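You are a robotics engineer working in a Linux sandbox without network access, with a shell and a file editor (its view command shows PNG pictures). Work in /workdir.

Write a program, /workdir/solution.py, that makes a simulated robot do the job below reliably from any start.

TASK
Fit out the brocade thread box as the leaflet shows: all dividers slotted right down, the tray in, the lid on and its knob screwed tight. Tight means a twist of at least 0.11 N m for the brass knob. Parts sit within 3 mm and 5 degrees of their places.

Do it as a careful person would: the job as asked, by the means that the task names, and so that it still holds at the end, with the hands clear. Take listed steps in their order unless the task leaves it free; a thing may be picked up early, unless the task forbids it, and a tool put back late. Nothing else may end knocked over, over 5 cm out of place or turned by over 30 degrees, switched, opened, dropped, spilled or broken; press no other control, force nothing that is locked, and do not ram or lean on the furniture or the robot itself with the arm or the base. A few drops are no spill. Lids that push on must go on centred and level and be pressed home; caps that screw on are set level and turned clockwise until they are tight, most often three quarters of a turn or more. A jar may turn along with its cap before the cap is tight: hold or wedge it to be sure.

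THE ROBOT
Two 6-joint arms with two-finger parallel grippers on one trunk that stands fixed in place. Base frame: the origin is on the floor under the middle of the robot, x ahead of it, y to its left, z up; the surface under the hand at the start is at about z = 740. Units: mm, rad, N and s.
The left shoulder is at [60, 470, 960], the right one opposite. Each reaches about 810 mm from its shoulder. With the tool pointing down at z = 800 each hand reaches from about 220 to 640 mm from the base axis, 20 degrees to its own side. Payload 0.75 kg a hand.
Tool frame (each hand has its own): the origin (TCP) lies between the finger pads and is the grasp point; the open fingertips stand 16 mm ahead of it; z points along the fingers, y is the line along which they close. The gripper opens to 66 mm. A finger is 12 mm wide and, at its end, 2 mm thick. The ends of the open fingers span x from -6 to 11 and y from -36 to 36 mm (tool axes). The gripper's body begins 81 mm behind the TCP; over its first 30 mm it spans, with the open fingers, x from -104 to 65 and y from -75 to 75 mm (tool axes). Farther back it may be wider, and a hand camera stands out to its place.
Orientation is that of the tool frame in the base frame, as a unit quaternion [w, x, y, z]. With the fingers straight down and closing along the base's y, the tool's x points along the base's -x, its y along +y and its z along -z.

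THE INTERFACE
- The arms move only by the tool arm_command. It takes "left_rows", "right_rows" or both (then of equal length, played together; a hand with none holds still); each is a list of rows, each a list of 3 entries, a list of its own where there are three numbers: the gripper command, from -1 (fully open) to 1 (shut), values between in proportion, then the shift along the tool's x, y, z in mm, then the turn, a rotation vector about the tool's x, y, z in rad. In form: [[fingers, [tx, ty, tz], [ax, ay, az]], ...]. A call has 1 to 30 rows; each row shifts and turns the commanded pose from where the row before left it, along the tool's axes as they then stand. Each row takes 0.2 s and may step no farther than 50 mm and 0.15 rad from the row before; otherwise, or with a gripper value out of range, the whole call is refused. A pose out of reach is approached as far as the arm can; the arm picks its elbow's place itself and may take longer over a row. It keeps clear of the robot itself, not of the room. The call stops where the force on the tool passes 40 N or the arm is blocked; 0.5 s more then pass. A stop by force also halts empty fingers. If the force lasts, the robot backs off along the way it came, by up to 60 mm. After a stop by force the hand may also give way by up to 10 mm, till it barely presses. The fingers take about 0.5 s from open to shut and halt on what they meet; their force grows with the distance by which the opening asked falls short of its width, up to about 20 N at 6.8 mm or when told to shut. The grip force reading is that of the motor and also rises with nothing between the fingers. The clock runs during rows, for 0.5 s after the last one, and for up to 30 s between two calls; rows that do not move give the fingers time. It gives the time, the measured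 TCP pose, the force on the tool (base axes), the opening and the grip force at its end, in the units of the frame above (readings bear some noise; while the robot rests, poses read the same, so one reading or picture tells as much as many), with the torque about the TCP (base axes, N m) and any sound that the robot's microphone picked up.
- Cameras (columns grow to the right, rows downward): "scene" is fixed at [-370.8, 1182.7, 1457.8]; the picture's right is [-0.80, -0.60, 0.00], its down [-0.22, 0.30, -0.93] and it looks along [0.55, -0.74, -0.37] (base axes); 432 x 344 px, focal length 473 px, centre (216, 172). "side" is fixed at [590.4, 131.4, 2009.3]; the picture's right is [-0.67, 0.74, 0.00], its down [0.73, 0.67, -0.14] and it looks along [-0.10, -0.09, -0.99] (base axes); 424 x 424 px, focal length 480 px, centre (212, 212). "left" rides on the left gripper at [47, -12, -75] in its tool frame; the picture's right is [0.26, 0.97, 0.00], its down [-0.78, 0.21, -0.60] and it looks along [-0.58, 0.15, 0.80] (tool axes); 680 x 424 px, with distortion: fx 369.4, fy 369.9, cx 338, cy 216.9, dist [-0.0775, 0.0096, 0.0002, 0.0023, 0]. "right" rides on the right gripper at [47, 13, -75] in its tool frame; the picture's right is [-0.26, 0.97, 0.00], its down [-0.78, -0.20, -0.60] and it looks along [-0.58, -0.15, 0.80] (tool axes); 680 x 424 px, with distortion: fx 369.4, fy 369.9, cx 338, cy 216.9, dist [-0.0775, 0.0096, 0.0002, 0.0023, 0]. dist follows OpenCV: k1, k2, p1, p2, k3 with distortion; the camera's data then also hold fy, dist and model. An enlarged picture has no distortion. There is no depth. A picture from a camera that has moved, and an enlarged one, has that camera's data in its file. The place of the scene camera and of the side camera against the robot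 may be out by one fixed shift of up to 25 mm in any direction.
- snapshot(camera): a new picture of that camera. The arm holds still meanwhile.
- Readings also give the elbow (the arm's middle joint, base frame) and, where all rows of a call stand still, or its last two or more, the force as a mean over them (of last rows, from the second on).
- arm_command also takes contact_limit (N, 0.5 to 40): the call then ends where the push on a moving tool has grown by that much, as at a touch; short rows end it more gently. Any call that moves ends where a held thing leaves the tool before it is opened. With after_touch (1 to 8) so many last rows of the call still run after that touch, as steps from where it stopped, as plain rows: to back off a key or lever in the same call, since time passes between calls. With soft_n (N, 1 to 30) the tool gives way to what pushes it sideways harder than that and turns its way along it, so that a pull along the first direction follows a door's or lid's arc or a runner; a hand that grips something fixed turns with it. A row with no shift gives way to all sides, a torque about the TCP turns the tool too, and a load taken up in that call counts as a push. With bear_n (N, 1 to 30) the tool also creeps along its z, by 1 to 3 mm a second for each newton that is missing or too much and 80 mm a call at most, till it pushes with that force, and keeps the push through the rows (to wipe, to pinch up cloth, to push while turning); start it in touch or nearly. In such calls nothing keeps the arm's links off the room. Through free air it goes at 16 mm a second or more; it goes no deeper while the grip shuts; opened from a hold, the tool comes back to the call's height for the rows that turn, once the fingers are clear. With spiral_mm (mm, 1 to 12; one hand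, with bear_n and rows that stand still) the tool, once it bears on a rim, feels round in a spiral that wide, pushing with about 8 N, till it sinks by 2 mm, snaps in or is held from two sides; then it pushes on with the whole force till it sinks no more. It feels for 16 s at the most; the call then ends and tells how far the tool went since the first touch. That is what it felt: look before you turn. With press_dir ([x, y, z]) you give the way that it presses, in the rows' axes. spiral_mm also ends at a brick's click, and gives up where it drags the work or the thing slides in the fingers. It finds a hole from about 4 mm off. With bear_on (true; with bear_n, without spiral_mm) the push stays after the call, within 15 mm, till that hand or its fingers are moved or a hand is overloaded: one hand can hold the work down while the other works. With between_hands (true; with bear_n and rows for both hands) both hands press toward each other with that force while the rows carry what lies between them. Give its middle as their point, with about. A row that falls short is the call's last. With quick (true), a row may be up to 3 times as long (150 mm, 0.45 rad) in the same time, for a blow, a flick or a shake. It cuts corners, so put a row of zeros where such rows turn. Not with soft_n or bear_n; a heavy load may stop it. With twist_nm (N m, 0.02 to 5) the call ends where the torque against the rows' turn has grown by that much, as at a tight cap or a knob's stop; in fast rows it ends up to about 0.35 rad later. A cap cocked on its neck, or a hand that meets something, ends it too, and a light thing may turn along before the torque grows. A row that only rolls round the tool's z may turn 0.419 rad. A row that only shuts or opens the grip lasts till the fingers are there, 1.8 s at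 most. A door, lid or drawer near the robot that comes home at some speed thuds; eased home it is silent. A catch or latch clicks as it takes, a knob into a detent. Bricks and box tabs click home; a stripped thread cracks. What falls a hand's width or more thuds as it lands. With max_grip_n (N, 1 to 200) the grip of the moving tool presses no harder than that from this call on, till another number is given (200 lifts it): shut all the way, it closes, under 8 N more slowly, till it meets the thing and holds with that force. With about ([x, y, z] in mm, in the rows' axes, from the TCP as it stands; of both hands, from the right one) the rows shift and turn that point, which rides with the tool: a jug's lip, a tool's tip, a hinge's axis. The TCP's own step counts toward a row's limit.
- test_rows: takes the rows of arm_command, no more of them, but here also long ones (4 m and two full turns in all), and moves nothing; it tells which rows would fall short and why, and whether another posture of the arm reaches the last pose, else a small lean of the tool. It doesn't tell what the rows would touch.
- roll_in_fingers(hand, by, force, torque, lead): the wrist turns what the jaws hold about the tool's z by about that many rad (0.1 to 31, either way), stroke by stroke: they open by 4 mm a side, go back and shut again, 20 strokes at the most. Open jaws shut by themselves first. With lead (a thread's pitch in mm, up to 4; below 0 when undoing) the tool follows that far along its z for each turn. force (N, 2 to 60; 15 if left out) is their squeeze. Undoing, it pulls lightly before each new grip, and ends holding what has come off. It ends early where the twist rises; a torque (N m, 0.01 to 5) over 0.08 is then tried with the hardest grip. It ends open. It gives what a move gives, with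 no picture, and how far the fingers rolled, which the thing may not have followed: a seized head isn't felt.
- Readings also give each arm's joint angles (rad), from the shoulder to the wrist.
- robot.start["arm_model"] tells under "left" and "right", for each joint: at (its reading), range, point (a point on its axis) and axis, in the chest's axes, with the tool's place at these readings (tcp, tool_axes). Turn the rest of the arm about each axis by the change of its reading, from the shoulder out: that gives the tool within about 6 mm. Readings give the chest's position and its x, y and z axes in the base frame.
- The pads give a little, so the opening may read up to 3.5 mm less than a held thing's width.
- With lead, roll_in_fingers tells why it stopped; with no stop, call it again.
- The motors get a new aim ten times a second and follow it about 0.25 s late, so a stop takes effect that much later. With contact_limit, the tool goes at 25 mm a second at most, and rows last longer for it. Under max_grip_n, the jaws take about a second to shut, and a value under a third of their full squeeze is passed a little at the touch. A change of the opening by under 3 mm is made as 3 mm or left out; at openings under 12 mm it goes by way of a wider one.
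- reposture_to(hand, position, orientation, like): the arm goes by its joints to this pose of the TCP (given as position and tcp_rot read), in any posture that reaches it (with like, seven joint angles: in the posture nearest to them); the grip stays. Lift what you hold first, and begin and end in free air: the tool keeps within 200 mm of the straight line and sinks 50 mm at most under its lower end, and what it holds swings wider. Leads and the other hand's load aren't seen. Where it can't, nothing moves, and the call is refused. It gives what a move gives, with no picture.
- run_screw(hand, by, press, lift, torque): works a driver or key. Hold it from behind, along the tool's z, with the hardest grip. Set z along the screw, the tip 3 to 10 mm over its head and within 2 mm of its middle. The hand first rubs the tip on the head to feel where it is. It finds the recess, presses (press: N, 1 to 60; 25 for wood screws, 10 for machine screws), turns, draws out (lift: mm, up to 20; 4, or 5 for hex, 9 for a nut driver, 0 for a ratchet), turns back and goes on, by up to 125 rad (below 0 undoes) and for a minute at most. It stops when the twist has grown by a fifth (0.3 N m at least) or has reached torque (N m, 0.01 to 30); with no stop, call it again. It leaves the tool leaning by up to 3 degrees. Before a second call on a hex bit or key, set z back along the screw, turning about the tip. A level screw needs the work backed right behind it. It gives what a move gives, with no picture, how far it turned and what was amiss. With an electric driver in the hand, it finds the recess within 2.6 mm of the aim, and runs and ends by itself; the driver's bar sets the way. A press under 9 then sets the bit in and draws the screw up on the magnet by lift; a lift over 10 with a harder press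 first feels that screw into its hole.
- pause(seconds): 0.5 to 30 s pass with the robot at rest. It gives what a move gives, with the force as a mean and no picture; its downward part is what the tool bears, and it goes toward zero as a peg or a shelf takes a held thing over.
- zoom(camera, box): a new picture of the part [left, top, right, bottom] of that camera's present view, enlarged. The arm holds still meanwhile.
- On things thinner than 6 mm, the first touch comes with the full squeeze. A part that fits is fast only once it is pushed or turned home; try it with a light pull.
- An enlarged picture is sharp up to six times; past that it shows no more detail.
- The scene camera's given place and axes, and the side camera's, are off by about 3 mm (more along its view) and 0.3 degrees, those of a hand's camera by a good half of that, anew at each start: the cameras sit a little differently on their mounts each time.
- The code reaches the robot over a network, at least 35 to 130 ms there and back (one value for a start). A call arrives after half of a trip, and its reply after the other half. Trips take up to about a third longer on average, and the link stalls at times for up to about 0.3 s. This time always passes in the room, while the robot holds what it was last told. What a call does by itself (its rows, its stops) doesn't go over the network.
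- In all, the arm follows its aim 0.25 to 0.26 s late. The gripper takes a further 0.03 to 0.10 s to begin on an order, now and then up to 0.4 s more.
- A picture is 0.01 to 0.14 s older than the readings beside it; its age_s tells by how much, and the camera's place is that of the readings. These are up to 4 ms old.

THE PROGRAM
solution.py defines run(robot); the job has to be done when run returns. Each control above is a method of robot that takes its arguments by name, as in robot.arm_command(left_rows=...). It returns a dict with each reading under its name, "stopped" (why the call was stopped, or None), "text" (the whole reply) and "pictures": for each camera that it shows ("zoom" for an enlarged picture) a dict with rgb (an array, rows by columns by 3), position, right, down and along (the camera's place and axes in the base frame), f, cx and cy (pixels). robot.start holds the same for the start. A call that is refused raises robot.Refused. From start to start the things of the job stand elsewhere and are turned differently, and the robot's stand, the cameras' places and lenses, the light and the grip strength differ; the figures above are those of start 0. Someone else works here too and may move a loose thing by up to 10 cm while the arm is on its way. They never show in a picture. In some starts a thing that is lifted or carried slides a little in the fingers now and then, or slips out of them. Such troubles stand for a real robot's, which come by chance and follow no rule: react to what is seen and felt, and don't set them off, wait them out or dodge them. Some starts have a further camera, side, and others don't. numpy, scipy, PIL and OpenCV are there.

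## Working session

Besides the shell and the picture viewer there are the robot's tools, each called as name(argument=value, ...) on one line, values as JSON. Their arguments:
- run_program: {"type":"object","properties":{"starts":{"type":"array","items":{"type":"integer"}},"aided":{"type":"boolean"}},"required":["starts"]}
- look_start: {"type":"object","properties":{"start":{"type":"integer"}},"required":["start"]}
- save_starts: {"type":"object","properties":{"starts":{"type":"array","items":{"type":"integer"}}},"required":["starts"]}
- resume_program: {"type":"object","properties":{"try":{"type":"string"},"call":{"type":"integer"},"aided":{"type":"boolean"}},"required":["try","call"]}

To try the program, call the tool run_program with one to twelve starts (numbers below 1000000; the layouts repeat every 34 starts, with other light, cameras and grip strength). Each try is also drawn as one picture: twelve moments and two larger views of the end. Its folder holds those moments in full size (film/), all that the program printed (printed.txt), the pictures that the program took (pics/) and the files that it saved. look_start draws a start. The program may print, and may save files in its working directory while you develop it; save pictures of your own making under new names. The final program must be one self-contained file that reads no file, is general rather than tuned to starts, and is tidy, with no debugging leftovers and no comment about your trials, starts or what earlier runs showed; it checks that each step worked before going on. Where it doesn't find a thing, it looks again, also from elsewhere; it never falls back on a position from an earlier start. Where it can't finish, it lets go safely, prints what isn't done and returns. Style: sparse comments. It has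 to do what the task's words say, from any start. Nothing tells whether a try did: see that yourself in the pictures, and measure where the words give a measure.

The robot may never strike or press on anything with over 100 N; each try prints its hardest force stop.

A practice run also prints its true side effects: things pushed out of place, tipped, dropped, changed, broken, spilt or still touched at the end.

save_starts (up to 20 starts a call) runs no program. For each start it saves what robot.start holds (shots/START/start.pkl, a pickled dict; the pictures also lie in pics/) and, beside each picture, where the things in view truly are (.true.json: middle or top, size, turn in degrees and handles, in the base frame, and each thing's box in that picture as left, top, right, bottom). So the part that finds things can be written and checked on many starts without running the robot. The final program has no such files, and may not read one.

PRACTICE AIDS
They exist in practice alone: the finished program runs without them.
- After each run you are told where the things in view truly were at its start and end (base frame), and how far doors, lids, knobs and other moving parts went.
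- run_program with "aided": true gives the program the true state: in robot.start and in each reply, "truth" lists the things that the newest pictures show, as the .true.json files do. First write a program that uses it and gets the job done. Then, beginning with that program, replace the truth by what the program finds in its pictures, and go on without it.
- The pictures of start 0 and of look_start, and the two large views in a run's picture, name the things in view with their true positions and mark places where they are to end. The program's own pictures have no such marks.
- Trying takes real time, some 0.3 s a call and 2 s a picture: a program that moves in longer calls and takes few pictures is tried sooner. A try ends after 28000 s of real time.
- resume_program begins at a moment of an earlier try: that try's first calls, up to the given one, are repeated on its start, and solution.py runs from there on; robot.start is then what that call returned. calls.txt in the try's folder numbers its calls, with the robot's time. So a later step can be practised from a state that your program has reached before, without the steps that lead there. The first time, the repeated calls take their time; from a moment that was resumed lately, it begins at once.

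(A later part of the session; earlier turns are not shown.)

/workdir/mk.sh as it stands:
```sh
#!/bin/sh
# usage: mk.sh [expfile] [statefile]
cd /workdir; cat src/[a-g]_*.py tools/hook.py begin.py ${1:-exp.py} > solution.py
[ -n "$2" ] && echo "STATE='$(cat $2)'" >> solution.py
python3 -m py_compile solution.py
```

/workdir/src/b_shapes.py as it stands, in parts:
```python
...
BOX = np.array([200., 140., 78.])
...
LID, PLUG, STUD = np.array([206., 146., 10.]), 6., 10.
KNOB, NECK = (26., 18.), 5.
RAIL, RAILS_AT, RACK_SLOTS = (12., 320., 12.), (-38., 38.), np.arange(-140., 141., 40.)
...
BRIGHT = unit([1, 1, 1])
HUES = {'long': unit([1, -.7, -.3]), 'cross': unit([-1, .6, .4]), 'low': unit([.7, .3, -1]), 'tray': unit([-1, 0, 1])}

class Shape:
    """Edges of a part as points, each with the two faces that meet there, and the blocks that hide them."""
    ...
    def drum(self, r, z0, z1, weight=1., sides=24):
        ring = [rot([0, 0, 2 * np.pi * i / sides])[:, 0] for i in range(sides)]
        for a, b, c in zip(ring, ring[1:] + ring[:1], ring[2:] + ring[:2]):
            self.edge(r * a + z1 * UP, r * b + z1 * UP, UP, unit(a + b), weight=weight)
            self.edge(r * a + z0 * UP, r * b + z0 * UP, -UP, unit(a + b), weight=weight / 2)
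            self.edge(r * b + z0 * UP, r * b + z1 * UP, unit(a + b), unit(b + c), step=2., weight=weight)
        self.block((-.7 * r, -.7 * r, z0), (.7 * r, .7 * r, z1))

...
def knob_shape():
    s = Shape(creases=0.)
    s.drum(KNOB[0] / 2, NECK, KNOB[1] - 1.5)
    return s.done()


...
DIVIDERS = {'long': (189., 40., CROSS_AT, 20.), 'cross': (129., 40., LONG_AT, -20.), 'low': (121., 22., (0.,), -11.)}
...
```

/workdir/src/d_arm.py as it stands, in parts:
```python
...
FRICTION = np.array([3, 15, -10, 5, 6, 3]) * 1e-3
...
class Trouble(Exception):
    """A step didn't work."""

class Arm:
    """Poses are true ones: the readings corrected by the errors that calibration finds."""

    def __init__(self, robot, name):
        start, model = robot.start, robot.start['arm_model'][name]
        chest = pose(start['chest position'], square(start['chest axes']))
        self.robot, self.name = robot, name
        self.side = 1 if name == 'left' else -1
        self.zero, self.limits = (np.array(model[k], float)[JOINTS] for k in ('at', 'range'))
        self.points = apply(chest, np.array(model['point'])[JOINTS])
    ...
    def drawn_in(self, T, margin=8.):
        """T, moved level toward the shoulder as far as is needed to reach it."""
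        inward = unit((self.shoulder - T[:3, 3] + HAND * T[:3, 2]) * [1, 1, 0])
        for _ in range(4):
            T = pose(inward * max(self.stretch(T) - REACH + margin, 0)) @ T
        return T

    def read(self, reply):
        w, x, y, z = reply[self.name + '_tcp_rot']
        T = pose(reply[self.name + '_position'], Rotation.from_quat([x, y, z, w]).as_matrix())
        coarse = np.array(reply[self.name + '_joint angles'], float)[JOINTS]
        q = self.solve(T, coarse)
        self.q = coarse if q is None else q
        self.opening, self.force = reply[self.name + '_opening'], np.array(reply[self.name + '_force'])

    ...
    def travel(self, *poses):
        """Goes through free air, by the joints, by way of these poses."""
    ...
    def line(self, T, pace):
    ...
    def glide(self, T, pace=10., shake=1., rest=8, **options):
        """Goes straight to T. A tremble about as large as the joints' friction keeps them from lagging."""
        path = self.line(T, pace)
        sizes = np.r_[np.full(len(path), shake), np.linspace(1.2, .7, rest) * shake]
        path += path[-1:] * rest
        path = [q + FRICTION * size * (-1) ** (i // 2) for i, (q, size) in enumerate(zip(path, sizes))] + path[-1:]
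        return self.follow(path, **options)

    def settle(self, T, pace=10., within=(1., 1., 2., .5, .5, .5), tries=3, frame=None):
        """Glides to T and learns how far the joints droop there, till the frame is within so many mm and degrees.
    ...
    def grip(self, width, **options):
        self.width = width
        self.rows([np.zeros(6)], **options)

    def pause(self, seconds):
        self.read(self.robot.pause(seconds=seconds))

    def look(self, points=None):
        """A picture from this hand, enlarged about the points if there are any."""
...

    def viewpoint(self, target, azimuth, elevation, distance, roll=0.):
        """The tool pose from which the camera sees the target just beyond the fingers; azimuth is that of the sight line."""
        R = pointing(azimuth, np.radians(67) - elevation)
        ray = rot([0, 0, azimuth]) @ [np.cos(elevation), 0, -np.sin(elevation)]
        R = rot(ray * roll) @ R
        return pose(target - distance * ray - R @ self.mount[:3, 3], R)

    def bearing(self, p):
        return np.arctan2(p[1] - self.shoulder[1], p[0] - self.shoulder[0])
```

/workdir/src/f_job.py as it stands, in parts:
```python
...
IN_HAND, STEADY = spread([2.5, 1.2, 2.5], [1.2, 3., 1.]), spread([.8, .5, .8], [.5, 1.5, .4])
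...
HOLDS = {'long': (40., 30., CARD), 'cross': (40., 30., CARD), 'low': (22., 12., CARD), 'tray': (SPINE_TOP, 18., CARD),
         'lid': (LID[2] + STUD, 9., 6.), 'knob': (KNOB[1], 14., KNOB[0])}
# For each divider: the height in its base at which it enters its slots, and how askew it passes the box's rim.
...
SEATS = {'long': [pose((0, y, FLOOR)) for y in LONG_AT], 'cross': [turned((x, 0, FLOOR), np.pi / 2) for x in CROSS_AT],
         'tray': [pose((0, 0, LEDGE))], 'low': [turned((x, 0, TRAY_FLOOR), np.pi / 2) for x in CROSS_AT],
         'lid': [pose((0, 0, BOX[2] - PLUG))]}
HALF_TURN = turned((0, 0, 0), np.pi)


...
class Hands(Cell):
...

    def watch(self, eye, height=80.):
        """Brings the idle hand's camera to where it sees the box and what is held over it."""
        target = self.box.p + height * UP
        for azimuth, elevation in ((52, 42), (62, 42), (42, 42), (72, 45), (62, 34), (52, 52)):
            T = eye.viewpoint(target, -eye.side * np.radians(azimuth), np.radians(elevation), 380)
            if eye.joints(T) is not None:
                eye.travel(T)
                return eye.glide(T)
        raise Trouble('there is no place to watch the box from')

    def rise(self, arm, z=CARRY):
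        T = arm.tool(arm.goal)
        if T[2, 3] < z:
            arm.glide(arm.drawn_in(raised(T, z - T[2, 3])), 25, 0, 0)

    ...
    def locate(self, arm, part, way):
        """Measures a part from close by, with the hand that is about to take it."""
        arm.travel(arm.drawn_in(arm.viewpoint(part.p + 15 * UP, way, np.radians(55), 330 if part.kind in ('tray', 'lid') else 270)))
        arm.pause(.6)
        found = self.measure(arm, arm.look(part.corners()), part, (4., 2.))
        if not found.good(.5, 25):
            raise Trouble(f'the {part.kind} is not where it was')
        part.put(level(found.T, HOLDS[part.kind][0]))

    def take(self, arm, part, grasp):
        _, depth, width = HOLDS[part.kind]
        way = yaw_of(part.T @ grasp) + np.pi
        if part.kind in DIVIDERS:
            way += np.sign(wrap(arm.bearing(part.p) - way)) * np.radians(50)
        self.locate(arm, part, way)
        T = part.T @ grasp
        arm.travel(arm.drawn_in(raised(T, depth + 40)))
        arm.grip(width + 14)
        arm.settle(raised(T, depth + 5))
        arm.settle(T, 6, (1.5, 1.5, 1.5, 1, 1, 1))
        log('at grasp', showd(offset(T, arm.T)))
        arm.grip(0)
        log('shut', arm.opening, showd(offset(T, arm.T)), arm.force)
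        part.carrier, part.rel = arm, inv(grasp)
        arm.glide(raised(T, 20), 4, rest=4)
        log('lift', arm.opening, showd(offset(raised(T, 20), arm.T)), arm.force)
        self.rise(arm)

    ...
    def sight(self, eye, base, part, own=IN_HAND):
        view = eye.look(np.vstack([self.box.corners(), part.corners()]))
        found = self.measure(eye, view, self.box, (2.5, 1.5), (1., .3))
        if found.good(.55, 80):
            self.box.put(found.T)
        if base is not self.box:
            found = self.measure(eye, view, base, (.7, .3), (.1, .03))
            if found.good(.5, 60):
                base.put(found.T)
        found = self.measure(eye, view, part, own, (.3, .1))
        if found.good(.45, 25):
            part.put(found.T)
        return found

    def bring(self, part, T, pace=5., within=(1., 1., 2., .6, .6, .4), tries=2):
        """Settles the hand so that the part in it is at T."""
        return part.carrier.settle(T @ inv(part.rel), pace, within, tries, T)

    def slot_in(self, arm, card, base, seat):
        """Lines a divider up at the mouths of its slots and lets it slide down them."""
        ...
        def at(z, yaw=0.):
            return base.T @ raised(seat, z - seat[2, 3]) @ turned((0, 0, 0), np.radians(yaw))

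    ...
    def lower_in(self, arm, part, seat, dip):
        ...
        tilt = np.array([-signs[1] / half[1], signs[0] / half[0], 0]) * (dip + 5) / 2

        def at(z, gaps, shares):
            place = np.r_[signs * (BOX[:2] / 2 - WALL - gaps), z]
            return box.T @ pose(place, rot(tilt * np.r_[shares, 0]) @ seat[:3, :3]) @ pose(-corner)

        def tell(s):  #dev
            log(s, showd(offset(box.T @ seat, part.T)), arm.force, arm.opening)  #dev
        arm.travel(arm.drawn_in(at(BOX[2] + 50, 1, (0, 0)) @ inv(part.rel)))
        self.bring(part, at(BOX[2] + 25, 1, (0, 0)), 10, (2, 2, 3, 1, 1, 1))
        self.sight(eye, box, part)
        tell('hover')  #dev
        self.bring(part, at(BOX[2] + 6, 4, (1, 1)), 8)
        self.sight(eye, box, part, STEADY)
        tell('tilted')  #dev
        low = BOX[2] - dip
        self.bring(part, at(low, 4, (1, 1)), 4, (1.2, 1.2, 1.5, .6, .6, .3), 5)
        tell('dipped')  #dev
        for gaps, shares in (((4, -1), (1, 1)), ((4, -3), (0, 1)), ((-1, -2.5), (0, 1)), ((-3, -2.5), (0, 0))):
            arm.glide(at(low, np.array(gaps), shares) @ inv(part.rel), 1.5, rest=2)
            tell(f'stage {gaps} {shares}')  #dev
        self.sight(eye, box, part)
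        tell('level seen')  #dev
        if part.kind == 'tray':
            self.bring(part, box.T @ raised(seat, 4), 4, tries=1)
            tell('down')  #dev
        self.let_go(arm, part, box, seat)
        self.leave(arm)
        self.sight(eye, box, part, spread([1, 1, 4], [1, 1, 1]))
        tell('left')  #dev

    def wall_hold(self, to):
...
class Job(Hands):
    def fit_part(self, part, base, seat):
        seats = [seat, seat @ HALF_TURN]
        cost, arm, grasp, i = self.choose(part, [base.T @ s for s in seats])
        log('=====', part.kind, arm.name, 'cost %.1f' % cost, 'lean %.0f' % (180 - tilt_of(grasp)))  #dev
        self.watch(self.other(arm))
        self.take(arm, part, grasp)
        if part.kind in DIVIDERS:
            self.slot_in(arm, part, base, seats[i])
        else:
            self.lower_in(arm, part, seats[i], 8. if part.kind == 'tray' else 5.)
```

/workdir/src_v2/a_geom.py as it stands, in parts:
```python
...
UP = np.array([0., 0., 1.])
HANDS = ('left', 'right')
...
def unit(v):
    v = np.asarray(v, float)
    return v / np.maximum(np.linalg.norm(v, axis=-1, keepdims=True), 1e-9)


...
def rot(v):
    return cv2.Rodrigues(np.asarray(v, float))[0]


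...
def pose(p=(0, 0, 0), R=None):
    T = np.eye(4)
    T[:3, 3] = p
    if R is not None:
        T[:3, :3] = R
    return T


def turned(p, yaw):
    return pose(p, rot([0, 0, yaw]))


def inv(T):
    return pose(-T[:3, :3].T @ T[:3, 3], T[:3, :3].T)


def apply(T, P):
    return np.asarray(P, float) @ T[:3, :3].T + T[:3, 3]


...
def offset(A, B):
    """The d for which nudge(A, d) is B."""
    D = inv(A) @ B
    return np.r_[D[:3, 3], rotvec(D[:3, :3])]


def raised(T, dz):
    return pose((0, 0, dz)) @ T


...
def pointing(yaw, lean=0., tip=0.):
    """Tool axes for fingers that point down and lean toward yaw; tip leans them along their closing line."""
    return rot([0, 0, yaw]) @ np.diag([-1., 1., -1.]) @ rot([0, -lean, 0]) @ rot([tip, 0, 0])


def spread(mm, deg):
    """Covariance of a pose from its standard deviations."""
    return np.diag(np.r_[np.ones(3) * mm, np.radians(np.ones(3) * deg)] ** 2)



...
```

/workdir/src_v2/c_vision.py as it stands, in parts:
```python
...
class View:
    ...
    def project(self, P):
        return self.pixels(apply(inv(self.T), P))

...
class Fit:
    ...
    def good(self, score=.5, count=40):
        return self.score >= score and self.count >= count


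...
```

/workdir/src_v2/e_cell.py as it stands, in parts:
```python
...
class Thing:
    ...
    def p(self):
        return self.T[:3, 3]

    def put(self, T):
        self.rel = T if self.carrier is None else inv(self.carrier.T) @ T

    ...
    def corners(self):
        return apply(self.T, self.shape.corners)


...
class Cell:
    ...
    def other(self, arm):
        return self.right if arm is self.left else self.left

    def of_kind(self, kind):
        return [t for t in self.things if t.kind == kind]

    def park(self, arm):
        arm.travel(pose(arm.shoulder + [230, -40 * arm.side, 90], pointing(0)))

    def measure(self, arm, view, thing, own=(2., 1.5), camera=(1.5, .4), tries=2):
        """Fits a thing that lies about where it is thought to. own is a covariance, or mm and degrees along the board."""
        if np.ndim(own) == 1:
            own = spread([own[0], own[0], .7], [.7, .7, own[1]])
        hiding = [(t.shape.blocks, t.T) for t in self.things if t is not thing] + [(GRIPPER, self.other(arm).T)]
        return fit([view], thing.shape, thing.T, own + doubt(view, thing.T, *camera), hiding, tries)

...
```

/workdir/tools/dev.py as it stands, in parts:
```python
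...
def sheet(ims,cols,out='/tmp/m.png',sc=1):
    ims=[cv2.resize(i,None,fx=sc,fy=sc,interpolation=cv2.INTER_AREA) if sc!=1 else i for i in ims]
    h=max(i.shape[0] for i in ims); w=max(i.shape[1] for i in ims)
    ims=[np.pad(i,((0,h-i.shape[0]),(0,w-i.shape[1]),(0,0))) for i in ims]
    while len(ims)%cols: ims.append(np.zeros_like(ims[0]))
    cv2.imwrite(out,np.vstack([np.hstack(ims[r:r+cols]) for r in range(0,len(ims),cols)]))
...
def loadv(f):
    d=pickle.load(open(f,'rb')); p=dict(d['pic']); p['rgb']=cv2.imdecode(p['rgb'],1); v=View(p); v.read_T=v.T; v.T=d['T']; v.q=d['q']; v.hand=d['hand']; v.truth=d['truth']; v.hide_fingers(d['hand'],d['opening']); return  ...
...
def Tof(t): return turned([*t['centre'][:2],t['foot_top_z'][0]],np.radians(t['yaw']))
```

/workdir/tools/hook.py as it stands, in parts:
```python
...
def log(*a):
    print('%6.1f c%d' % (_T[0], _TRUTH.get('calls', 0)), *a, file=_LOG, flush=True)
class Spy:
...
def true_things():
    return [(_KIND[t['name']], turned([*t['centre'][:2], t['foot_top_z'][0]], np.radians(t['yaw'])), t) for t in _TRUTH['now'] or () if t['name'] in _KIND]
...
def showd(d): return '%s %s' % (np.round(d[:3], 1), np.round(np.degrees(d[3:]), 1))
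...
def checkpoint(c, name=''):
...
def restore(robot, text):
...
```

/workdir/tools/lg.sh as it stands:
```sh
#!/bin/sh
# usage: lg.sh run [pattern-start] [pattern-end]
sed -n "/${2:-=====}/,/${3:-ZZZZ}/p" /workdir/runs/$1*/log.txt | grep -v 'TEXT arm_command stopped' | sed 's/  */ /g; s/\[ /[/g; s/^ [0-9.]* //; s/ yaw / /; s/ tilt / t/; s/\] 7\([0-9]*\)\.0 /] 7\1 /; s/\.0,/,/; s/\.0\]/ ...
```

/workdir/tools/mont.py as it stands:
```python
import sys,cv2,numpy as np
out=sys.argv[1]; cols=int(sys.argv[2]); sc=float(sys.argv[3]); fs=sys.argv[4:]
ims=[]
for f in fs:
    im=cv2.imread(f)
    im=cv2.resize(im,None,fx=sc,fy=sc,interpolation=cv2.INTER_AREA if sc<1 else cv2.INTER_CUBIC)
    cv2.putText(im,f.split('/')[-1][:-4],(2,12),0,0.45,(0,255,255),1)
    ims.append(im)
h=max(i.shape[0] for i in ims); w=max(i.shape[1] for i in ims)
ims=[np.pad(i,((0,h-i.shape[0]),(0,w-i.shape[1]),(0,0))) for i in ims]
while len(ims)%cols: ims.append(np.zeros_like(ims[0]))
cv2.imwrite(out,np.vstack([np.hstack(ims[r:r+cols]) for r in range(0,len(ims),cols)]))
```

```bash
cd /workdir && python3 - <<'E'
import pickle,numpy as np
np.set_printoptions(precision=1,suppress=True,linewidth=200)
for r in ('019_start28','019_start2'):
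    out=pickle.load(open(f'runs/{r}/fr.pkl','rb'))
    for name in ('left','right'):
        o=[x for x in out if x[0]==name and x[1]==24 and x[2]=='stair']
        pat=np.array([1,1,-1,1,1,1.])
        q0=(o[0][3]+o[1][3])/2
        print(r,name)
        E=np.array([(x[4]-x[3])*pat*1e3 for x in o]); C=np.array([((x[3]-q0)*pat*1e3)[0] for x in o])
        if name=='left' and r=='019_start28':
            for c,e,x in zip(C,E,o): print('  %5.0f'%c,e,(x[4]-q0)*pat*1e3)
        print(' band',(E[7:11].mean(0)-E[15:18].mean(0))/2,'bias',(E[7:11].mean(0)+E[15:18].mean(0))/2)
        for tag in ('S1','S2'):
            o=[x for x in out if x[0]==name and x[1]==24 and x[2]==tag]
            E=np.array([(x[4]-x[3])*1e3 for x in o]); print(' ',tag,E.mean(0),E.std(0),np.array([x[5][:3]@(x[4]-x[3]) for x in o]).std(0))
print(o[0][5][:3])
E
```

```text
019_start28 left
    -30 [-0.4 32.7 22.6 -7.3 14.4 10.2] [-30.4   2.7  -7.4 -37.3 -15.6 -19.8]
     30 [-18.9   9.5  10.8 -10.5   5.2   1.6] [11.1 39.5 40.8 19.5 35.2 31.6]
     36 [-23.8   9.2  15.2 -16.3   8.3   4.6] [12.2 45.2 51.2 19.7 44.3 40.6]
     30 [-17.6  13.2  12.9 -13.8   8.5   8.4] [12.4 43.2 42.9 16.2 38.5 38.4]
     20 [-6.2 24.5 18.5 -8.4 14.7  6.6] [13.8 44.5 38.5 11.6 34.7 26.6]
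     10 [ 3.1 35.1 16.4 -8.5 11.6  7.6] [13.1 45.1 26.4  1.5 21.6 17.6]
      0 [  1.9  34.   12.1 -11.8   9.3   8.2] [  1.9  34.   12.1 -11.8   9.3   8.2]
    -10 [ 1.3 36.7 17.2 -8.9 13.1  4.8] [ -8.7  26.7   7.2 -18.9   3.1  -5.2]
    -20 [ 0.5 33.4 12.  -7.5  9.5  5.9] [-19.5  13.4  -8.  -27.5 -10.5 -14.1]
    -30 [ 0.2 37.5 18.  -7.1 15.7  6.8] [-29.8   7.5 -12.  -37.1 -14.3 -23.2]
    -36 [ 1.6 33.7  8.6 -8.   7.6  2.2] [-34.4  -2.3 -27.4 -44.  -28.4 -33.8]
    -30 [ -3.7  27.1   4.6 -15.    7.9  -1.6] [-33.7  -2.9 -25.4 -45.  -22.1 -31.6]
    -20 [ -2.9  17.5   5.5 -12.9   7.2   3.6] [-22.9  -2.5 -14.5 -32.9 -12.8 -16.4]
    -10 [ -2.7  10.6  14.9 -12.6  11.1   3.4] [-12.7   0.6   4.9 -22.6   1.1  -6.6]
      0 [ -2.8   1.5   2.8 -13.1   3.4   3.2] [ -2.8   1.5   2.8 -13.1   3.4   3.2]
     10 [ -3.6   5.3   4.5 -12.9   3.5  -2.2] [ 6.4 15.3 14.5 -2.9 13.5  7.8]
     20 [-11.9   5.2   6.2 -11.6  11.2   2.3] [ 8.1 25.2 26.2  8.4 31.2 22.3]
     30 [-19.7   2.7   3.9 -15.6  10.5   7.4] [10.3 32.7 33.9 14.4 40.5 37.4]
     32 [-21.8   1.2   1.8 -15.3   6.1   4.1] [10.2 33.2 33.8 16.7 38.1 36.1]
     34 [-22.3   4.6   7.1 -13.9  11.4   4.2] [11.7 38.6 41.1 20.1 45.4 38.2]
     35 [-22.6   5.5   7.2 -15.1  11.5   4. ] [12.4 40.5 42.2 19.9 46.5 39. ]
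     36 [-23.5   4.9   6.8 -16.1  10.5   3.1] [12.5 40.9 42.8 19.9 46.5 39.1]
 band [ 6.3 15.5  4.5  2.8  1.5  1.2] bias [ -5.4  19.9   9.4 -10.6   9.9   3.7]
  S1 [  0.1  17.8  -1.5 -11.4   4.9   3.3] [0.9 3.4 5.6 1.6 3.4 1.7] [0.7 0.5 1.5]
  S2 [  1.4  14.2  -0.1 -13.3   5.1   4.1] [1.6 1.9 5.6 1.7 6.2 3. ] [0.7 0.6 1.3]
019_start28 right
 band [ 24.9 -12.5 -24.6   3.1  48.2  14.5] bias [ 317.4 -119.5  142.8 -327.5  620.4 1840.4]
  S1 [ 316.6 -120.5 -145.9 -330.8  617.7 1842.3] [ 6.8 22.9 51.8  2.8 25.  11.4] [2.  3.  3.5]
  S2 [ 318.2 -134.3 -116.  -330.8  605.3 1844.6] [ 5.1 16.1 28.9  2.2 14.   9.9] [1.9 2.1 1.9]
019_start2 left
 band [ 0.4 17.4  9.1  2.3  6.2 -0. ] bias [ -1.   18.    5.6 -11.3   7.    2.7]
  S1 [  0.3  16.8   3.9 -13.2  -0.1   2.6] [1.2 2.8 3.9 2.1 3.5 2.2] [0.5 0.5 1.6]
  S2 [  0.6   9.7   4.9 -13.6   2.7   3.2] [1.6 3.6 6.4 1.8 5.4 2.1] [0.9 0.7 2.2]
019_start2 right
 band [ 2.4 16.5  5.2  2.8  1.3  2.3] bias [ 0.  11.2  7.5 -0.1  7.6 -0.6]
  S1 [-1.  11.8 -1.  -0.   1.9 -2. ] [1.8 1.6 4.7 2.3 3.  2.8] [0.8 0.8 1.6]
  S2 [ 1.   8.2  3.7 -0.   1.2 -0.5] [1.2 3.2 8.8 2.4 6.7 2.8] [0.8 0.7 2.1]
[[-487.4  -42.3 -151.1 -121.7 -149.3    0. ]
 [ 382.8  -44.8 -159.9  124.7 -121.9    0. ]
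 [   0.  -617.2 -355.5   56.2  -52.9    0. ]]
```

```bash
cd /workdir && cat > /tmp/t.py <<'E'
exec(open('/workdir/tools/dev.py').read())
ims=[]
for f in sorted(glob.glob('/workdir/runs/006_start28/v*.pkl')):
    v=loadv(f); k=[t for t in (v.truth or []) if t['name']=='brass knob']
    if not k: continue
    T=Tof(k[0]); uv=v.project(T[:3,3]+9*UP); d=np.linalg.norm(v.T[:3,3]-T[:3,3]); px=26*v.f[0]/d
    if px>60: print(f,px); ims.append(v.rgb[:,:,::-1].astype(np.uint8))
sheet(ims[:4],2,sc=.7)
E
rm -f /tmp/m.png; python3 /tmp/t.py
```

```text
Traceback (most recent call last):
  File "/tmp/t.py", line 8, in <module>
    sheet(ims[:4],2,sc=.7)
    ~~~~~^^^^^^^^^^^^^^^^^
  File "<string>", line 13, in sheet
ValueError: max() iterable argument is empty
```

View /tmp/m.png

```text
The path /tmp/m.png does not exist. Please provide a valid path.
```

```bash
cd /workdir && ls runs/006_start28 runs/006_start28/pics | head -60 | tr '\n' ' '; python3 tools/mont.py /tmp/m.png 6 .33 runs/006_start28/pics/*.png
```

```text
runs/006_start28: calls.txt cross.pkl cross.png crossz.pkl crossz.png film film.png groove.pkl groove.png groove2.pkl groove2.png groove2z.pkl groove2z.png groovefull.pkl groovefull.png groovez.pkl groovez.png knob.pkl knob.png knobz.pkl knobz.png lid.pkl lid.png lidz.pkl lidz.png long.pkl long.png long2.pkl long2.png long2z.pkl long2z.png longz.pkl longz.png longzz.pkl longzz.png low.pkl low.png lowz.pkl lowz.png pics printed.txt sknob.pkl sknob.png slid.pkl slid.png solution.py sstud.pkl sstud.png stud.pkl stud.png studz.pkl studz.png tray.pkl tray.png trayz.pkl trayz.png  runs/006_start28/pics: 000_left.json 
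```

View /tmp/m.png

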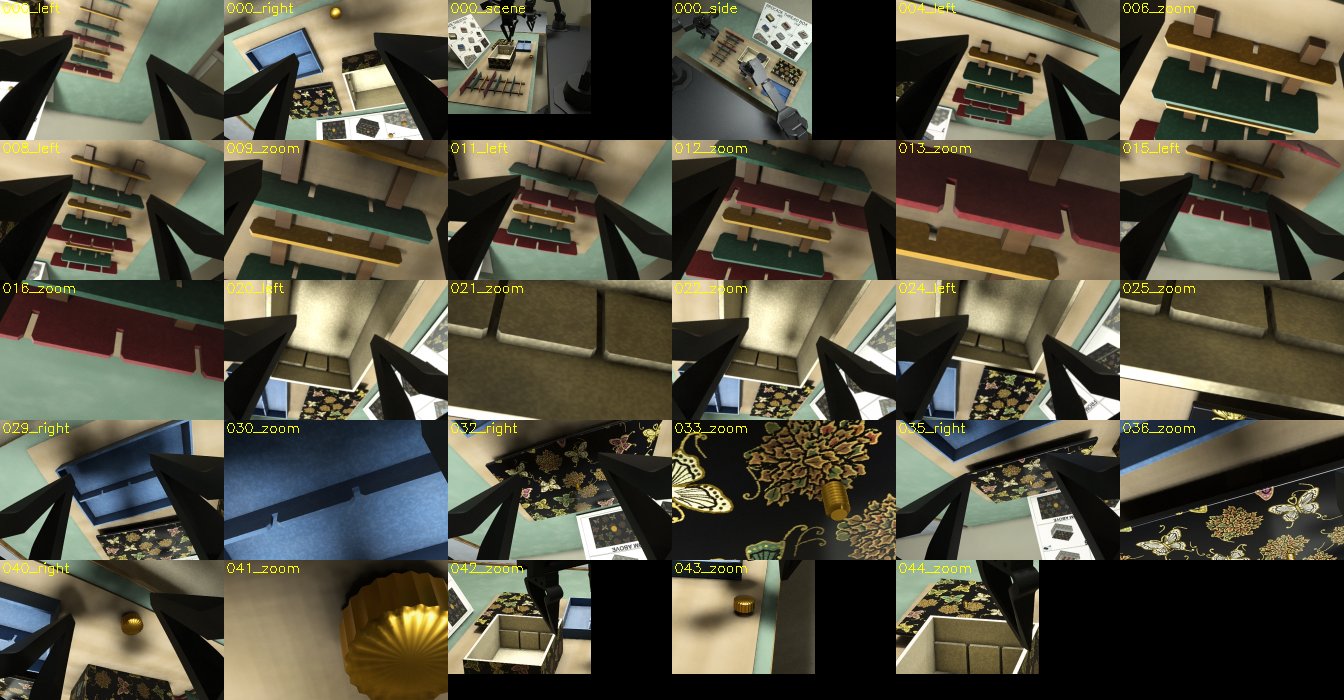

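```bash
cd /workdir && rm -f /tmp/m.png; python3 tools/mont.py /tmp/m.png 2 1 runs/006_start28/pics/04{1,3}_zoom.png
```

```text
(no output)
```

View /tmp/m.png

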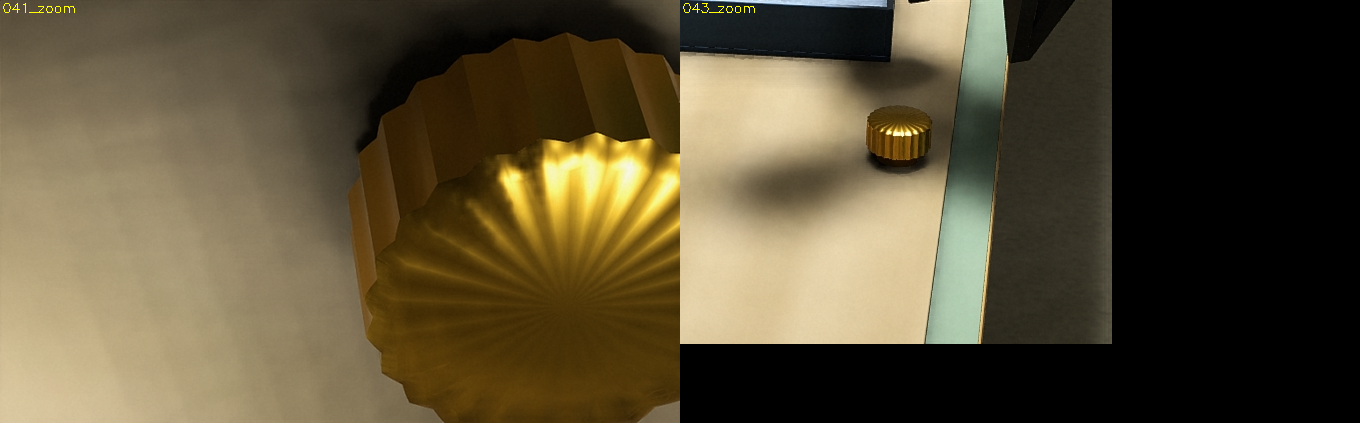

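```bash
cd /workdir && python3 - <<'E'
s=open('src/b_shapes.py').read()
s=s.replace("KNOB, NECK = (26., 18.), 5.","KNOB, NECK = (26., 18.), 6.")
s=s.replace("    s = Shape(creases=0.)\n    s.drum(KNOB[0] / 2, NECK, KNOB[1] - 1.5)","    s = Shape(HUES['knob'], creases=0.)\n    s.drum(KNOB[0] / 2 - .3, NECK, KNOB[1] - 1.7)")
s=s.replace("""HUES = {'long': unit([1, -.7, -.3]), 'cross': unit([-1, .6, .4]), 'low': unit([.7, .3, -1]), 'tray': unit([-1, 0, 1])}""",
"""HUES = {'long': unit([1, -.7, -.3]), 'cross': unit([-1, .6, .4]), 'low': unit([.7, .3, -1]), 'tray': unit([-1, 0, 1]),
        'knob': unit([.8, .2, -1])}""")
open('src/b_shapes.py','w').write(s)

s=open('src/d_arm.py').read()
s=s.replace("""        path = [q + FRICTION * size * (-1) ** (i // 2) for i, (q, size) in enumerate(zip(path, sizes))] + path[-1:]
""","""        sizes *= (-1) ** (np.arange(len(sizes))[::-1] // 2)
        path = [q + FRICTION * size for q, size in zip(path, sizes)] + path[-1:]
""")
a=s.index("    def viewpoint("); b=s.index("    def bearing(")
s=s[:a]+'''    def viewpoint(self, target, azimuth, elevation, distance, roll=0.):
        """The tool pose from which the camera sees the target between the fingertips; azimuth is that of the sight line."""
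        R = pointing(azimuth, np.radians(67) - elevation) @ rot([self.side * .12, 0, 0])
        ray = rot([0, 0, azimuth]) @ [np.cos(elevation), 0, -np.sin(elevation)]
        R = rot(ray * roll) @ R
        return pose(target - distance * ray - R @ self.mount[:3, 3], R)

'''+s[b:]
s=s.replace('''class Arm:
''','''class Lost(Trouble):
    """A part isn't where it was thought to be."""


class Arm:
''')
open('src/d_arm.py','w').write(s)

s=open('src/f_job.py').read()
s=s.replace("'knob': (KNOB[1], 14., KNOB[0])","'knob': (KNOB[1], 12., KNOB[0])")
s=s.replace("""    def watch(self, eye, height=80.):""","""    def watch(self, eye, height=80., lower=0.):""")
s=s.replace("np.radians(elevation), 380)","np.radians(elevation - lower), 400)")
s=s.replace("""        found = self.measure(arm, arm.look(part.corners()), part, (4., 2.))
        if not found.good(.5, 25):
            raise Trouble(f'the {part.kind} is not where it was')
""","""        found = self.measure(arm, arm.look(part.corners()), part, (4., 2.), (.8, .15))
        if not found.good(.5, 15):
            raise Lost(f'the {part.kind} is not where it was')
""")
s=s.replace("""        arm.travel(arm.drawn_in(raised(T, depth + 40)))
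        arm.grip(width + 14)
""","""        arm.travel(arm.drawn_in(raised(T, depth + 40)))
        arm.pause(.6)
        if not self.measure(arm, arm.look(part.corners()), part, (1., .5), (1., .3)).good(.35, 12):
            raise Lost(f'the {part.kind} has moved')
        arm.grip(width + 14)
""")
s=s.replace("""        arm.travel(arm.drawn_in(at(BOX[2] + 50, 1, (0, 0)) @ inv(part.rel)))
        self.bring(part, at(BOX[2] + 25, 1, (0, 0)), 10, (2, 2, 3, 1, 1, 1))
        self.sight(eye, box, part)
        tell('hover')  #dev
        self.bring(part, at(BOX[2] + 6, 4, (1, 1)), 8)
        self.sight(eye, box, part, STEADY)
        tell('tilted')  #dev
""","""        # The dark lid shows its edges only well clear of the dark box.
        high = arm.drawn_in(at(BOX[2] + (100 if part.kind == 'lid' else 40), 1, (0, 0)) @ inv(part.rel))
        arm.travel(high)
        arm.settle(high, tries=1)
        self.sight(eye, box, part)
        tell('hover')  #dev
        self.bring(part, at(BOX[2] + 6, 4, (1, 1)), 8)
        self.sight(eye, box, part if part.kind == 'tray' else None, STEADY)
        tell('tilted')  #dev
""")
s=s.replace("""        view = eye.look(np.vstack([self.box.corners(), part.corners()]))
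""","""        view = eye.look(np.vstack([self.box.corners(), (part or base).corners()]))
""")
s=s.replace("""        found = self.measure(eye, view, part, own, (.3, .1))
""","""        if part is None:
            return found
        found = self.measure(eye, view, part, own, (.3, .1))
""")
s=s.replace("""        self.sight(eye, box, part)
        tell('level seen')  #dev
        if part.kind == 'tray':
""","""        if part.kind == 'tray':
            self.sight(eye, box, part)
            tell('level seen')  #dev
""")
s=s.replace("""        self.sight(eye, box, part, spread([1, 1, 4], [1, 1, 1]))
        tell('left')  #dev
""","""        if part.kind == 'lid':
            self.park(arm)
            for eye in self.arms:
                self.watch(eye, 50, 18)
                self.sight(eye, box, part, spread([1, 1, 3], [1.5, 1.5, .5]))
                tell('left')  #dev
                part.rel = seat
            return
        self.sight(eye, box, part, spread([1, 1, 4], [1, 1, 1]))
        tell('left')  #dev

    def screw_on(self, arm, knob, seat):
        eye, lid = self.other(arm), self.lid

        def tell(s):  #dev
            log(s, showd(offset(lid.T @ seat, knob.T)), arm.force, arm.opening, [(t['centre'], t['foot_top_z'], t['yaw'], t['tilt']) for k, _, t in true_things() if k in ('knob', 'lid')])  #dev
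        arm.travel(arm.drawn_in(lid.T @ raised(seat, 50) @ inv(knob.rel)))
        self.bring(knob, lid.T @ raised(seat, STUD + 20), 8)
        for th in (lid, knob):  #dev
            eye.look(th.corners())  #dev
        tell('hover')  #dev
        self.bring(knob, lid.T @ raised(seat, STUD + 3), within=(.6, .6, 2, .6, .6, 2), tries=6)
        eye.look(knob.corners())  #dev
        tell('over')  #dev
        checkpoint(self, 'over')  #dev
""")
s=s.replace("""        seats = [seat, seat @ HALF_TURN]
""","""        turns = 12 if part.kind == 'knob' else 2
        seats = [seat @ turned((0, 0, 0), 2 * np.pi * i / turns) for i in range(turns)]
""")
s=s.replace("""        self.take(arm, part, grasp)
        if part.kind in DIVIDERS:
            self.slot_in(arm, part, base, seats[i])
""","""        try:
            self.take(arm, part, grasp)
        except Lost as e:
            log(e)
            self.find_again(part)
            return self.fit_part(part, base, seat)
        if part.kind in DIVIDERS:
            self.slot_in(arm, part, base, seats[i])
        elif part.kind == 'knob':
            self.screw_on(arm, part, seats[i])
""")
s=s.replace("'lid': [pose((0, 0, BOX[2] - PLUG))]}","'lid': [pose((0, 0, BOX[2] - PLUG))], 'knob': [pose((0, 0, LID[2]))]}")
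s=s.replace("HALF_TURN = turned((0, 0, 0), np.pi)\n","")
open('src/f_job.py','w').write(s)
E
cat > exp.py <<'E'
def _again(self,part):
    for a in self.arms: self.rise(a); self.park(a)
    arm=self.right if part.p[1]<100 else self.left
    arm.travel(arm.viewpoint(part.p,arm.bearing(part.p),np.radians(60),480)); arm.pause(.6); arm.look()
    T=[T for k,T,t in true_things() if k==part.kind][0]; part.put(pose((-1,-4,0))@T)
Job.find_again=_again
def run(robot):
    c=restore(Spy(robot),STATE); L,R=c.arms; box=c.box
    tray=c.of_kind('tray')[0]; c.lid=lid=c.of_kind('lid')[0]
    for kind in ('tray','low','lid','knob'):
        if c.of_kind(kind)[0].carrier: continue
        checkpoint(c,kind)
        parts=sorted(c.of_kind(kind),key=lambda t:t.p[0])
        base={'low':tray,'knob':lid}.get(kind,box)
        seats=sorted(SEATS[kind],key=lambda s:-np.linalg.norm((base.T@s)[:3,3]-R.shoulder))
        for part,seat in zip(parts,seats): c.fit_part(part,base,seat)
E
./mk.sh exp.py runs/022_start28/state0250.b64; cat > /tmp/t.py <<'E'
exec(open('/workdir/tools/dev.py').read())
class Rb: start=pickle.load(open('/workdir/shots/28/start.pkl','rb'))
for n in HANDS:
    R=Arm(Rb,n); p=np.array([440,0,800.]); T=R.viewpoint(p,0,.8,400); q=apply(inv(T),p); m=R.mount[:3,3]; print(m+(q-m)*(16-m[2])/(q[2]-m[2]))
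E
python3 /tmp/t.py
```

```text
[ 7.15 -1.71 16.  ]
[ 8.18  0.8  16.  ]
```

resume_program(try="022_start28", call=250, aided=true)

```text
start 28: the program ran to its end; ended at 902 s after 192 calls; force stops 0; side effects: tbox knob is still touched; picture: runs/023_start28/film.png
truly, at the start (base frame, mm): low divider middle [315.0, 350.0, 757.0], turned -90.0 degrees; cross divider middle [355.0, 350.0, 766.0], turned -90.0 degrees; low divider middle [395.0, 350.0, 757.0], turned -90.0 degrees; cross divider middle [435.0, 350.0, 766.0], turned -90.0 degrees; long divider middle [475.0, 350.0, 766.0], turned -90.0 degrees; low divider middle [515.0, 350.0, 757.0], turned -90.0 degrees; cross divider middle [555.0, 350.0, 766.0], turned -90.0 degrees; long divider middle [595.0, 350.0, 766.0], turned -90.0 degrees; lift-out tray middle [365.0, -170.0, 759.0], turned -87.0 degrees; brocade lid middle [545.0, -170.0, 768.0], turned -92.0 degrees; brass knob middle [286.0, 6.0, 755.0], turned -95.0 degrees; brocade thread box middle [475.0, 90.0, 785.0], turned -90.0 degrees; cartonnage board middle [455.0, 90.0, 749.0], turned -90.0 degrees
truly, at the end (base frame, mm): low divider middle [434.0, 68.0, 791.0], turned 1.0 degrees; cross divider middle [432.0, 80.0, 770.0], turned 1.0 degrees; low divider middle [433.0, 20.0, 791.0], turned 1.0 degrees; cross divider middle [433.0, 33.0, 770.0], turned 1.0 degrees; long divider middle [454.0, 33.0, 770.0], turned -89.0 degrees; low divider middle [432.0, -15.0, 801.0], turned 1.0 degrees; cross divider middle [433.0, -14.0, 770.0], turned 1.0 degrees; long divider middle [411.0, 33.0, 770.0], turned -89.0 degrees; lift-out tray middle [330.0, -222.0, 759.0], turned -87.0 degrees; brocade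 lid middle [430.0, 33.0, 831.0], turned -88.0 degrees; brass knob middle [433.0, 32.0, 850.0], turned -90.0 degrees; brocade thread box middle [433.0, 33.0, 785.0], turned -89.0 degrees; cartonnage board middle [456.0, 90.0, 749.0], turned -90.0 degrees; thread box leaflet middle [769.0, 12.0, 873.0], turned -91.0 degrees
```

```bash
cd /workdir && sh tools/lg.sh 023 | grep -v 'settle' | sed '/===== low/,/CHECKPOINT.*lid/{/fit v.* low/!d}' | cut -c1-175 | head -70; rm -f /tmp/m.png; python3 tools/mont.py /tmp/m.png 2 1 runs/023_start28/v04{3,4}.jpg
```

```text
c250 ===== tray right cost 16.7 lean 24
c255 fit v043 tray 0.64/302 [361.6 -174. 745.3] -88.2 t0.2 step [0.5 1.6 -0.1] [0.2 -0.1 -0.1] true [365, -170] 746 -87.0 0
c258 fit v044 tray 0.63/153 [361. -174.1 745.4] -88.2 t0.2 step [0.1 -0.5 0. ] [0.1 0.2 0. ] true [365, -170] 746 -87.0 0
c263 at grasp [-0.2 0.9 0.2] [-0.2 -0.2 -0.1]
c264 shut 0.0 [0.9 1.1 0.2] [-0.4 0.2 -0.1] [-1.4 -1.1 -0.2]
c265 lift 0.0 [-0.6 -0.2 -0.8] [0.1 -0.2 -0. ] [-0.9 0.1 0.4]
c269 fit v045 box 0.90/222 [437.2 29.6 744.8] -90.3 t0.1 step [-1.2 0.1 -0.5] [0. 0.1 -0. ] true [438, 34] 746 -89.0 0
c269 fit v045 tray 0.17/70 [440.4 23.5 858.4] -90.6 t0.9 step [0.9 -0.8 -1.6] [-0.3 1.9 0.6] true [330, -222] 746 -87.0 0
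c269 hover [4.9 3.9 71.2] [0.2 -1.1 -0.8] [-0.2 0. 0.4] 0.0
c271 fit v046 box 0.91/201 [437.2 29.6 744.9] -90.3 t0.1 step [-0. 0.1 0.2] [0. 0. 0.] true [438, 34] 746 -89.0 0
c271 fit v046 tray 0.18/68 [440.8 31.8 842.2] -89.7 t5.2 step [-0.4 1.1 0.8] [-0.6 -2.5 0.8] true [330, -222] 746 -87.0 0
c271 tilted [-2.1 2.4 52.3] [5.6 3.8 -0.1] [0. 0.1 1.1] 0.0
c276 dipped [-3.6 2.1 38.9] [6. 4.1 -0. ] [-0.7 -0.1 -1.1] 0.0
c277 stage (4, -1) (1, 1) [-2. -3.4 34.5] [5.6 3.7 -0.1] [1. 1. -0.3] 0.0
c278 stage (4, -3) (0, 1) [-3.2 -1. 34.3] [0.4 4. -0.2] [2.6 3.5 -0.6] 0.0
c279 stage (-1, -2.5) (0, 1) [2.5 -3.6 29.8] [-0.1 3.6 0. ] [1.5 2.4 -0.9] 0.0
c280 stage (-3, -2.5) (0, 0) [2.5 -2.2 29.3] [0.3 0.1 -0.2] [1.5 3. 0. ] 0.0
c281 fit v047 box 0.94/154 [437.2 29.8 744.6] -90.3 t0.3 step [-0.1 -0. -0.4] [0.1 0.1 0. ] true [438, 34] 746 -89.0 0
c281 fit v047 tray 0.22/79 [436.6 22.6 822.6] -89.6 t1.9 step [4.3 1.6 4.4] [-0. 1.6 0.9] true [330, -222] 746 -87.0 0
c281 level seen [2.4 -2.1 29.7] [0.2 -0. -0.3] [1.5 3. 0. ] 0.0
c282 down [1.2 0.6 1.1] [0. -0.2 -0.1] [1.8 1.7 -1.4] 0.0
c286 fit v048 box 0.87/282 [436.9 29.4 744.6] -90.3 t0.2 step [0.4 -0.3 0.1] [-0.1 -0.1 -0. ] true [438, 34] 746 -89.0 0
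c286 fit v048 tray 0.21/97 [436.3 30.4 791.4] -90.2 t0.7 step [-1.1 -0.6 2.8] [0.7 0.1 0.1] true [330, -222] 746 -87.0 0
c286 left [0. 0. 0.] [0. 0. 0.] [0.5 0.2 -2.1] 65.7
c286 CHECKPOINT 286 low
c291 fit v049 low 0.80/106 [321.4 346.3 745.5] -91.2 t0.4 step [0.9 1.9 0.1] [0.4 -0.1 -0.2] true [317, 350] 746 -90.0 0
c294 fit v050 low 0.78/72 [321.6 345.9 745.8] -91.2 t0.0 step [0.4 0.3 0.3] [-0. -0. 0.] true [317, 350] 746 -90.0 0
c306 fit v051 low 0.79/80 [436.6 77.5 832.9] 0.4 t0.6 step [-0.8 0.5 -0.1] [-0.1 0.6 0.5] true [436, 82] 834.0 1.0 0
c316 fit v052 low 0.09/12 [437.4 75.8 796.1] -0.2 t0.2 step [-0. 0.4 4.1] [-0.1 0. 0. ] true [439, 68] 790 1.0 90
c321 fit v053 low 0.80/106 [401.8 344.7 745.5] -91.2 t0.4 step [1. 2.3 0. ] [0.4 -0.1 -0.2] true [397, 350] 746 -90.0 0
c324 fit v054 low 0.79/70 [401.8 344.3 745.7] -91.2 t0.1 step [0.4 0.1 0.3] [-0.1 -0. -0. ] true [397, 350] 746 -90.0 0
c335 fit v055 low 0.77/62 [435.9 28.9 834.4] -0.2 t0.8 step [-0.5 0.3 -0.4] [0.6 0.5 0.1] true [436, 33] 836.0 1.0 1
c349 fit v056 low 0.27/27 [436.8 29.1 798.3] -0.4 t0.3 step [-0.3 0.8 5.9] [-0.2 -0.2 -0.1] true [438, 21] 790 1.0 90
c354 fit v057 low 0.80/107 [521.6 342. 745.6] -91.2 t0.4 step [1.5 2.1 0.2] [0.3 -0.1 -0.1] true [517, 350] 746 -90.0 0
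c357 fit v058 low 0.74/57 [521.7 341.4 746. ] -91.2 t0.2 step [0.6 0.2 0.5] [-0.2 -0. -0.1] true [517, 350] 746 -90.0 0
c368 fit v059 low 0.00/0 [437.9 -18. 834.5] -0.1 t0.1 step [0. 0. 0.] [0. 0. 0.] true [439, -13] 834.0 1.0 0
c379 fit v060 low 0.92/68 [436.4 -18.9 788.7] -0.1 t0.1 step [-0.5 -0.1 -3.8] [0.2 0. 0.2] true [438, -14] 790 1.0 0
c379 ===== lid right cost 7.5 lean 21
c384 fit v061 lid 0.82/113 [544.7 -175.7 755.1] -92.7 t0.8 step [-1.5 4.7 -2.3] [-0.8 -0.1 0.3] true [546, -171] 758 -92.0 0
c387 fit v062 lid 0.89/52 [544.6 -175.1 755.3] -92.6 t0.1 step [-0.6 -0.4 0.2] [-0.1 0. 0.2] true [546, -171] 758 -92.0 0
c393 at grasp [-2.5 -0.1 -1.9] [-0.1 -0.4 0.1]
c394 shut 4.9 [-2.4 -0.4 -2. ] [-0.1 -0.4 0.1] [2.3 0.4 0.3]
c395 lift 4.9 [6.5 -0.6 6.7] [-0.2 0.9 0.2] [1.6 1.4 -2.9]
c399 fit v063 box 0.88/244 [437. 29.6 745. ] -90.3 t0.1 step [-1.6 -0.1 -0.4] [0. 0.3 -0. ] true [438, 34] 746 -89.0 0
c399 fit v063 lid 0.64/68 [440.6 21.2 915.4] -91.2 t0.4 step [4.2 0.3 -0.8] [-0.3 1.4 -0.1] true [438, 26] 914.0 -90.0 1
c399 hover [8. 3.6 98.5] [-0.3 0.1 -0.9] [2.5 2.2 -1.2] 4.9
c402 fit v064 box 0.76/174 [437.4 29.7 744.5] -90.3 t0.5 step [-0. 0.4 -0.5] [0.5 -0. -0. ] true [438, 34] 746 -89.0 0
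c402 tilted [-2.5 3.6 22. ] [4. 3. -0.1] [2.1 3.8 -2.9] 4.9
c404 dipped [-3.7 3.3 11.4] [4.6 3.1 0.1] [0.6 2.3 -3.4] 4.9
c405 stage (4, -1) (1, 1) [-0.5 2.8 8.4] [4.7 3. -0.5] [5.8 5.2 -1.1] 4.9
c406 stage (4, -3) (0, 1) [-6. -3.1 9.4] [0.3 3.7 0.1] [1.9 3.2 -1.6] 4.9
c407 stage (-1, -2.5) (0, 1) [-1.2 -5.2 6.5] [0. 3.3 0. ] [0.5 2. -1.9] 4.9
c408 stage (-3, -2.5) (0, 0) [1.4 -3.1 6.1] [0.4 0.7 -0.2] [1.9 3.5 -1.9] 4.9
c415 fit v065 box 0.80/92 [431.8 29.3 743.2] -90.5 t0.4 step [0.4 -5.6 -1.2] [-0.4 0.3 -0.1] true [433, 33] 746 -89.0 0
c415 fit v065 lid 0.63/93 [433. 28.8 818.2] -91.0 t3.7 step [-0.1 1.4 3. ] [-3.8 -0.7 -0.5] true [430, 33] 818.0 -88.0 3
c415 left [-0.1 1.4 3. ] [-3.8 -0.7 -0.5] [2.2 1.7 1.2] 65.7
c418 fit v066 box 0.96/61 [432.1 27.4 744.3] -90.2 t0.1 step [2. 0.3 1.2] [-0.2 -0.5 0.3] true [433, 33] 746 -89.0 0
c418 fit v066 lid 0.57/89 [430.7 29.4 817. ] -89.8 t1.0 step [-0.6 -0.9 1.8] [-1.1 -0.7 0.7] true [430, 33] 818.0 -88.0 3
c418 left [-0.6 -0.9 1.8] [-1.1 -0.7 0.7] [2.3 0.8 0.4] 65.7
c418 CHECKPOINT 418 knob
c418 ===== knob left cost 3.5 lean 6
c423 fit v067 knob 0.61/26 [285.9 6.2 746.3] -95.6 t0.5 step [-2.6 1.4 0.9] [0.4 -0.3 0.5] true [287, 6] 746 -95.0 0
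c426 fit v068 knob 0.74/30 [285.2 6.4 748.3] -95.6 t0.2 step [-0. -0.6 2.1] [-0.1 -0.2 0. ] true [287, 6] 746 -95.0 0
c430 at grasp [1. -0.5 1. ] [-0. 0. 0.]
c431 shut 25.1 [0.8 -0.5 0.9] [-0.1 -0.1 0. ] [-0.7 1. -0.2]
c432 lift 25.1 [1.1 -0.6 0.7] [-0.1 -0.2 -0. ] [0.2 0.2 -1.4]
c438 hover [-1. -0.8 27.5] [-0.3 -0. 0.1] [1.2 -2.3 -1.6] 25.1 [([430, 33.0, 831], [818.0, 845.0], -88.0, 3), ([433.0, 34.0, 862.0], [853.0, 871.0], -90.0, 1)]
c442 over [0.3 -0.4 14.9] [0.1 -0.3 0.2] [-2.5 2.2 -0.5] 25.1 [([430, 33.0, 831], [818.0, 845.0], -88.0, 3), ([433.0, 32.0, 850.0], [841.0, 860.0], -90.0, 2)]
c442 CHECKPOINT 442 over
```

View /tmp/m.png

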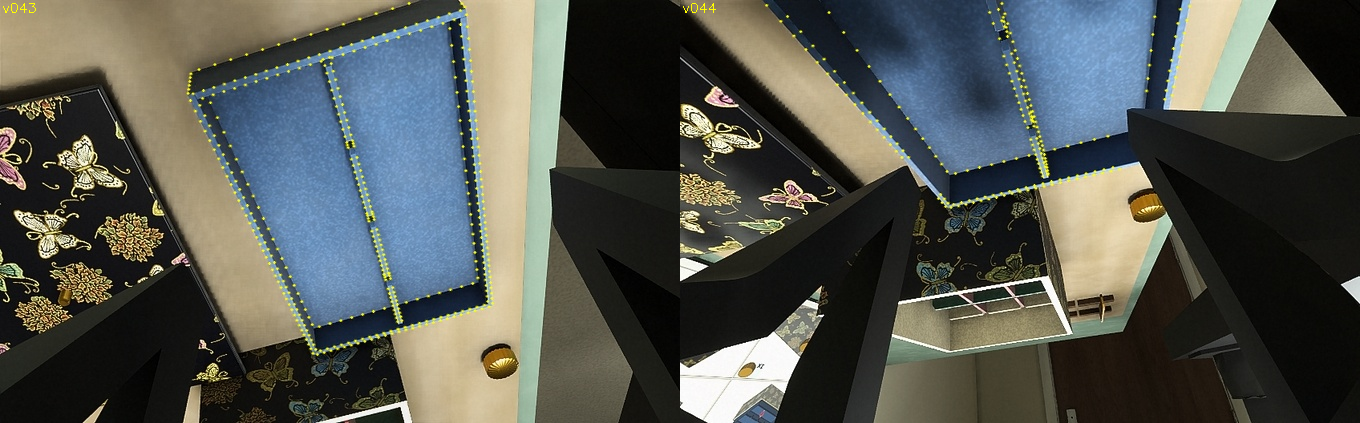

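```bash
cd /workdir && rm -f /tmp/m.png; python3 tools/mont.py /tmp/m.png 2 1 runs/023_start28/v0{61,62,63,65,66,71}.jpg
```

```text
(no output)
```

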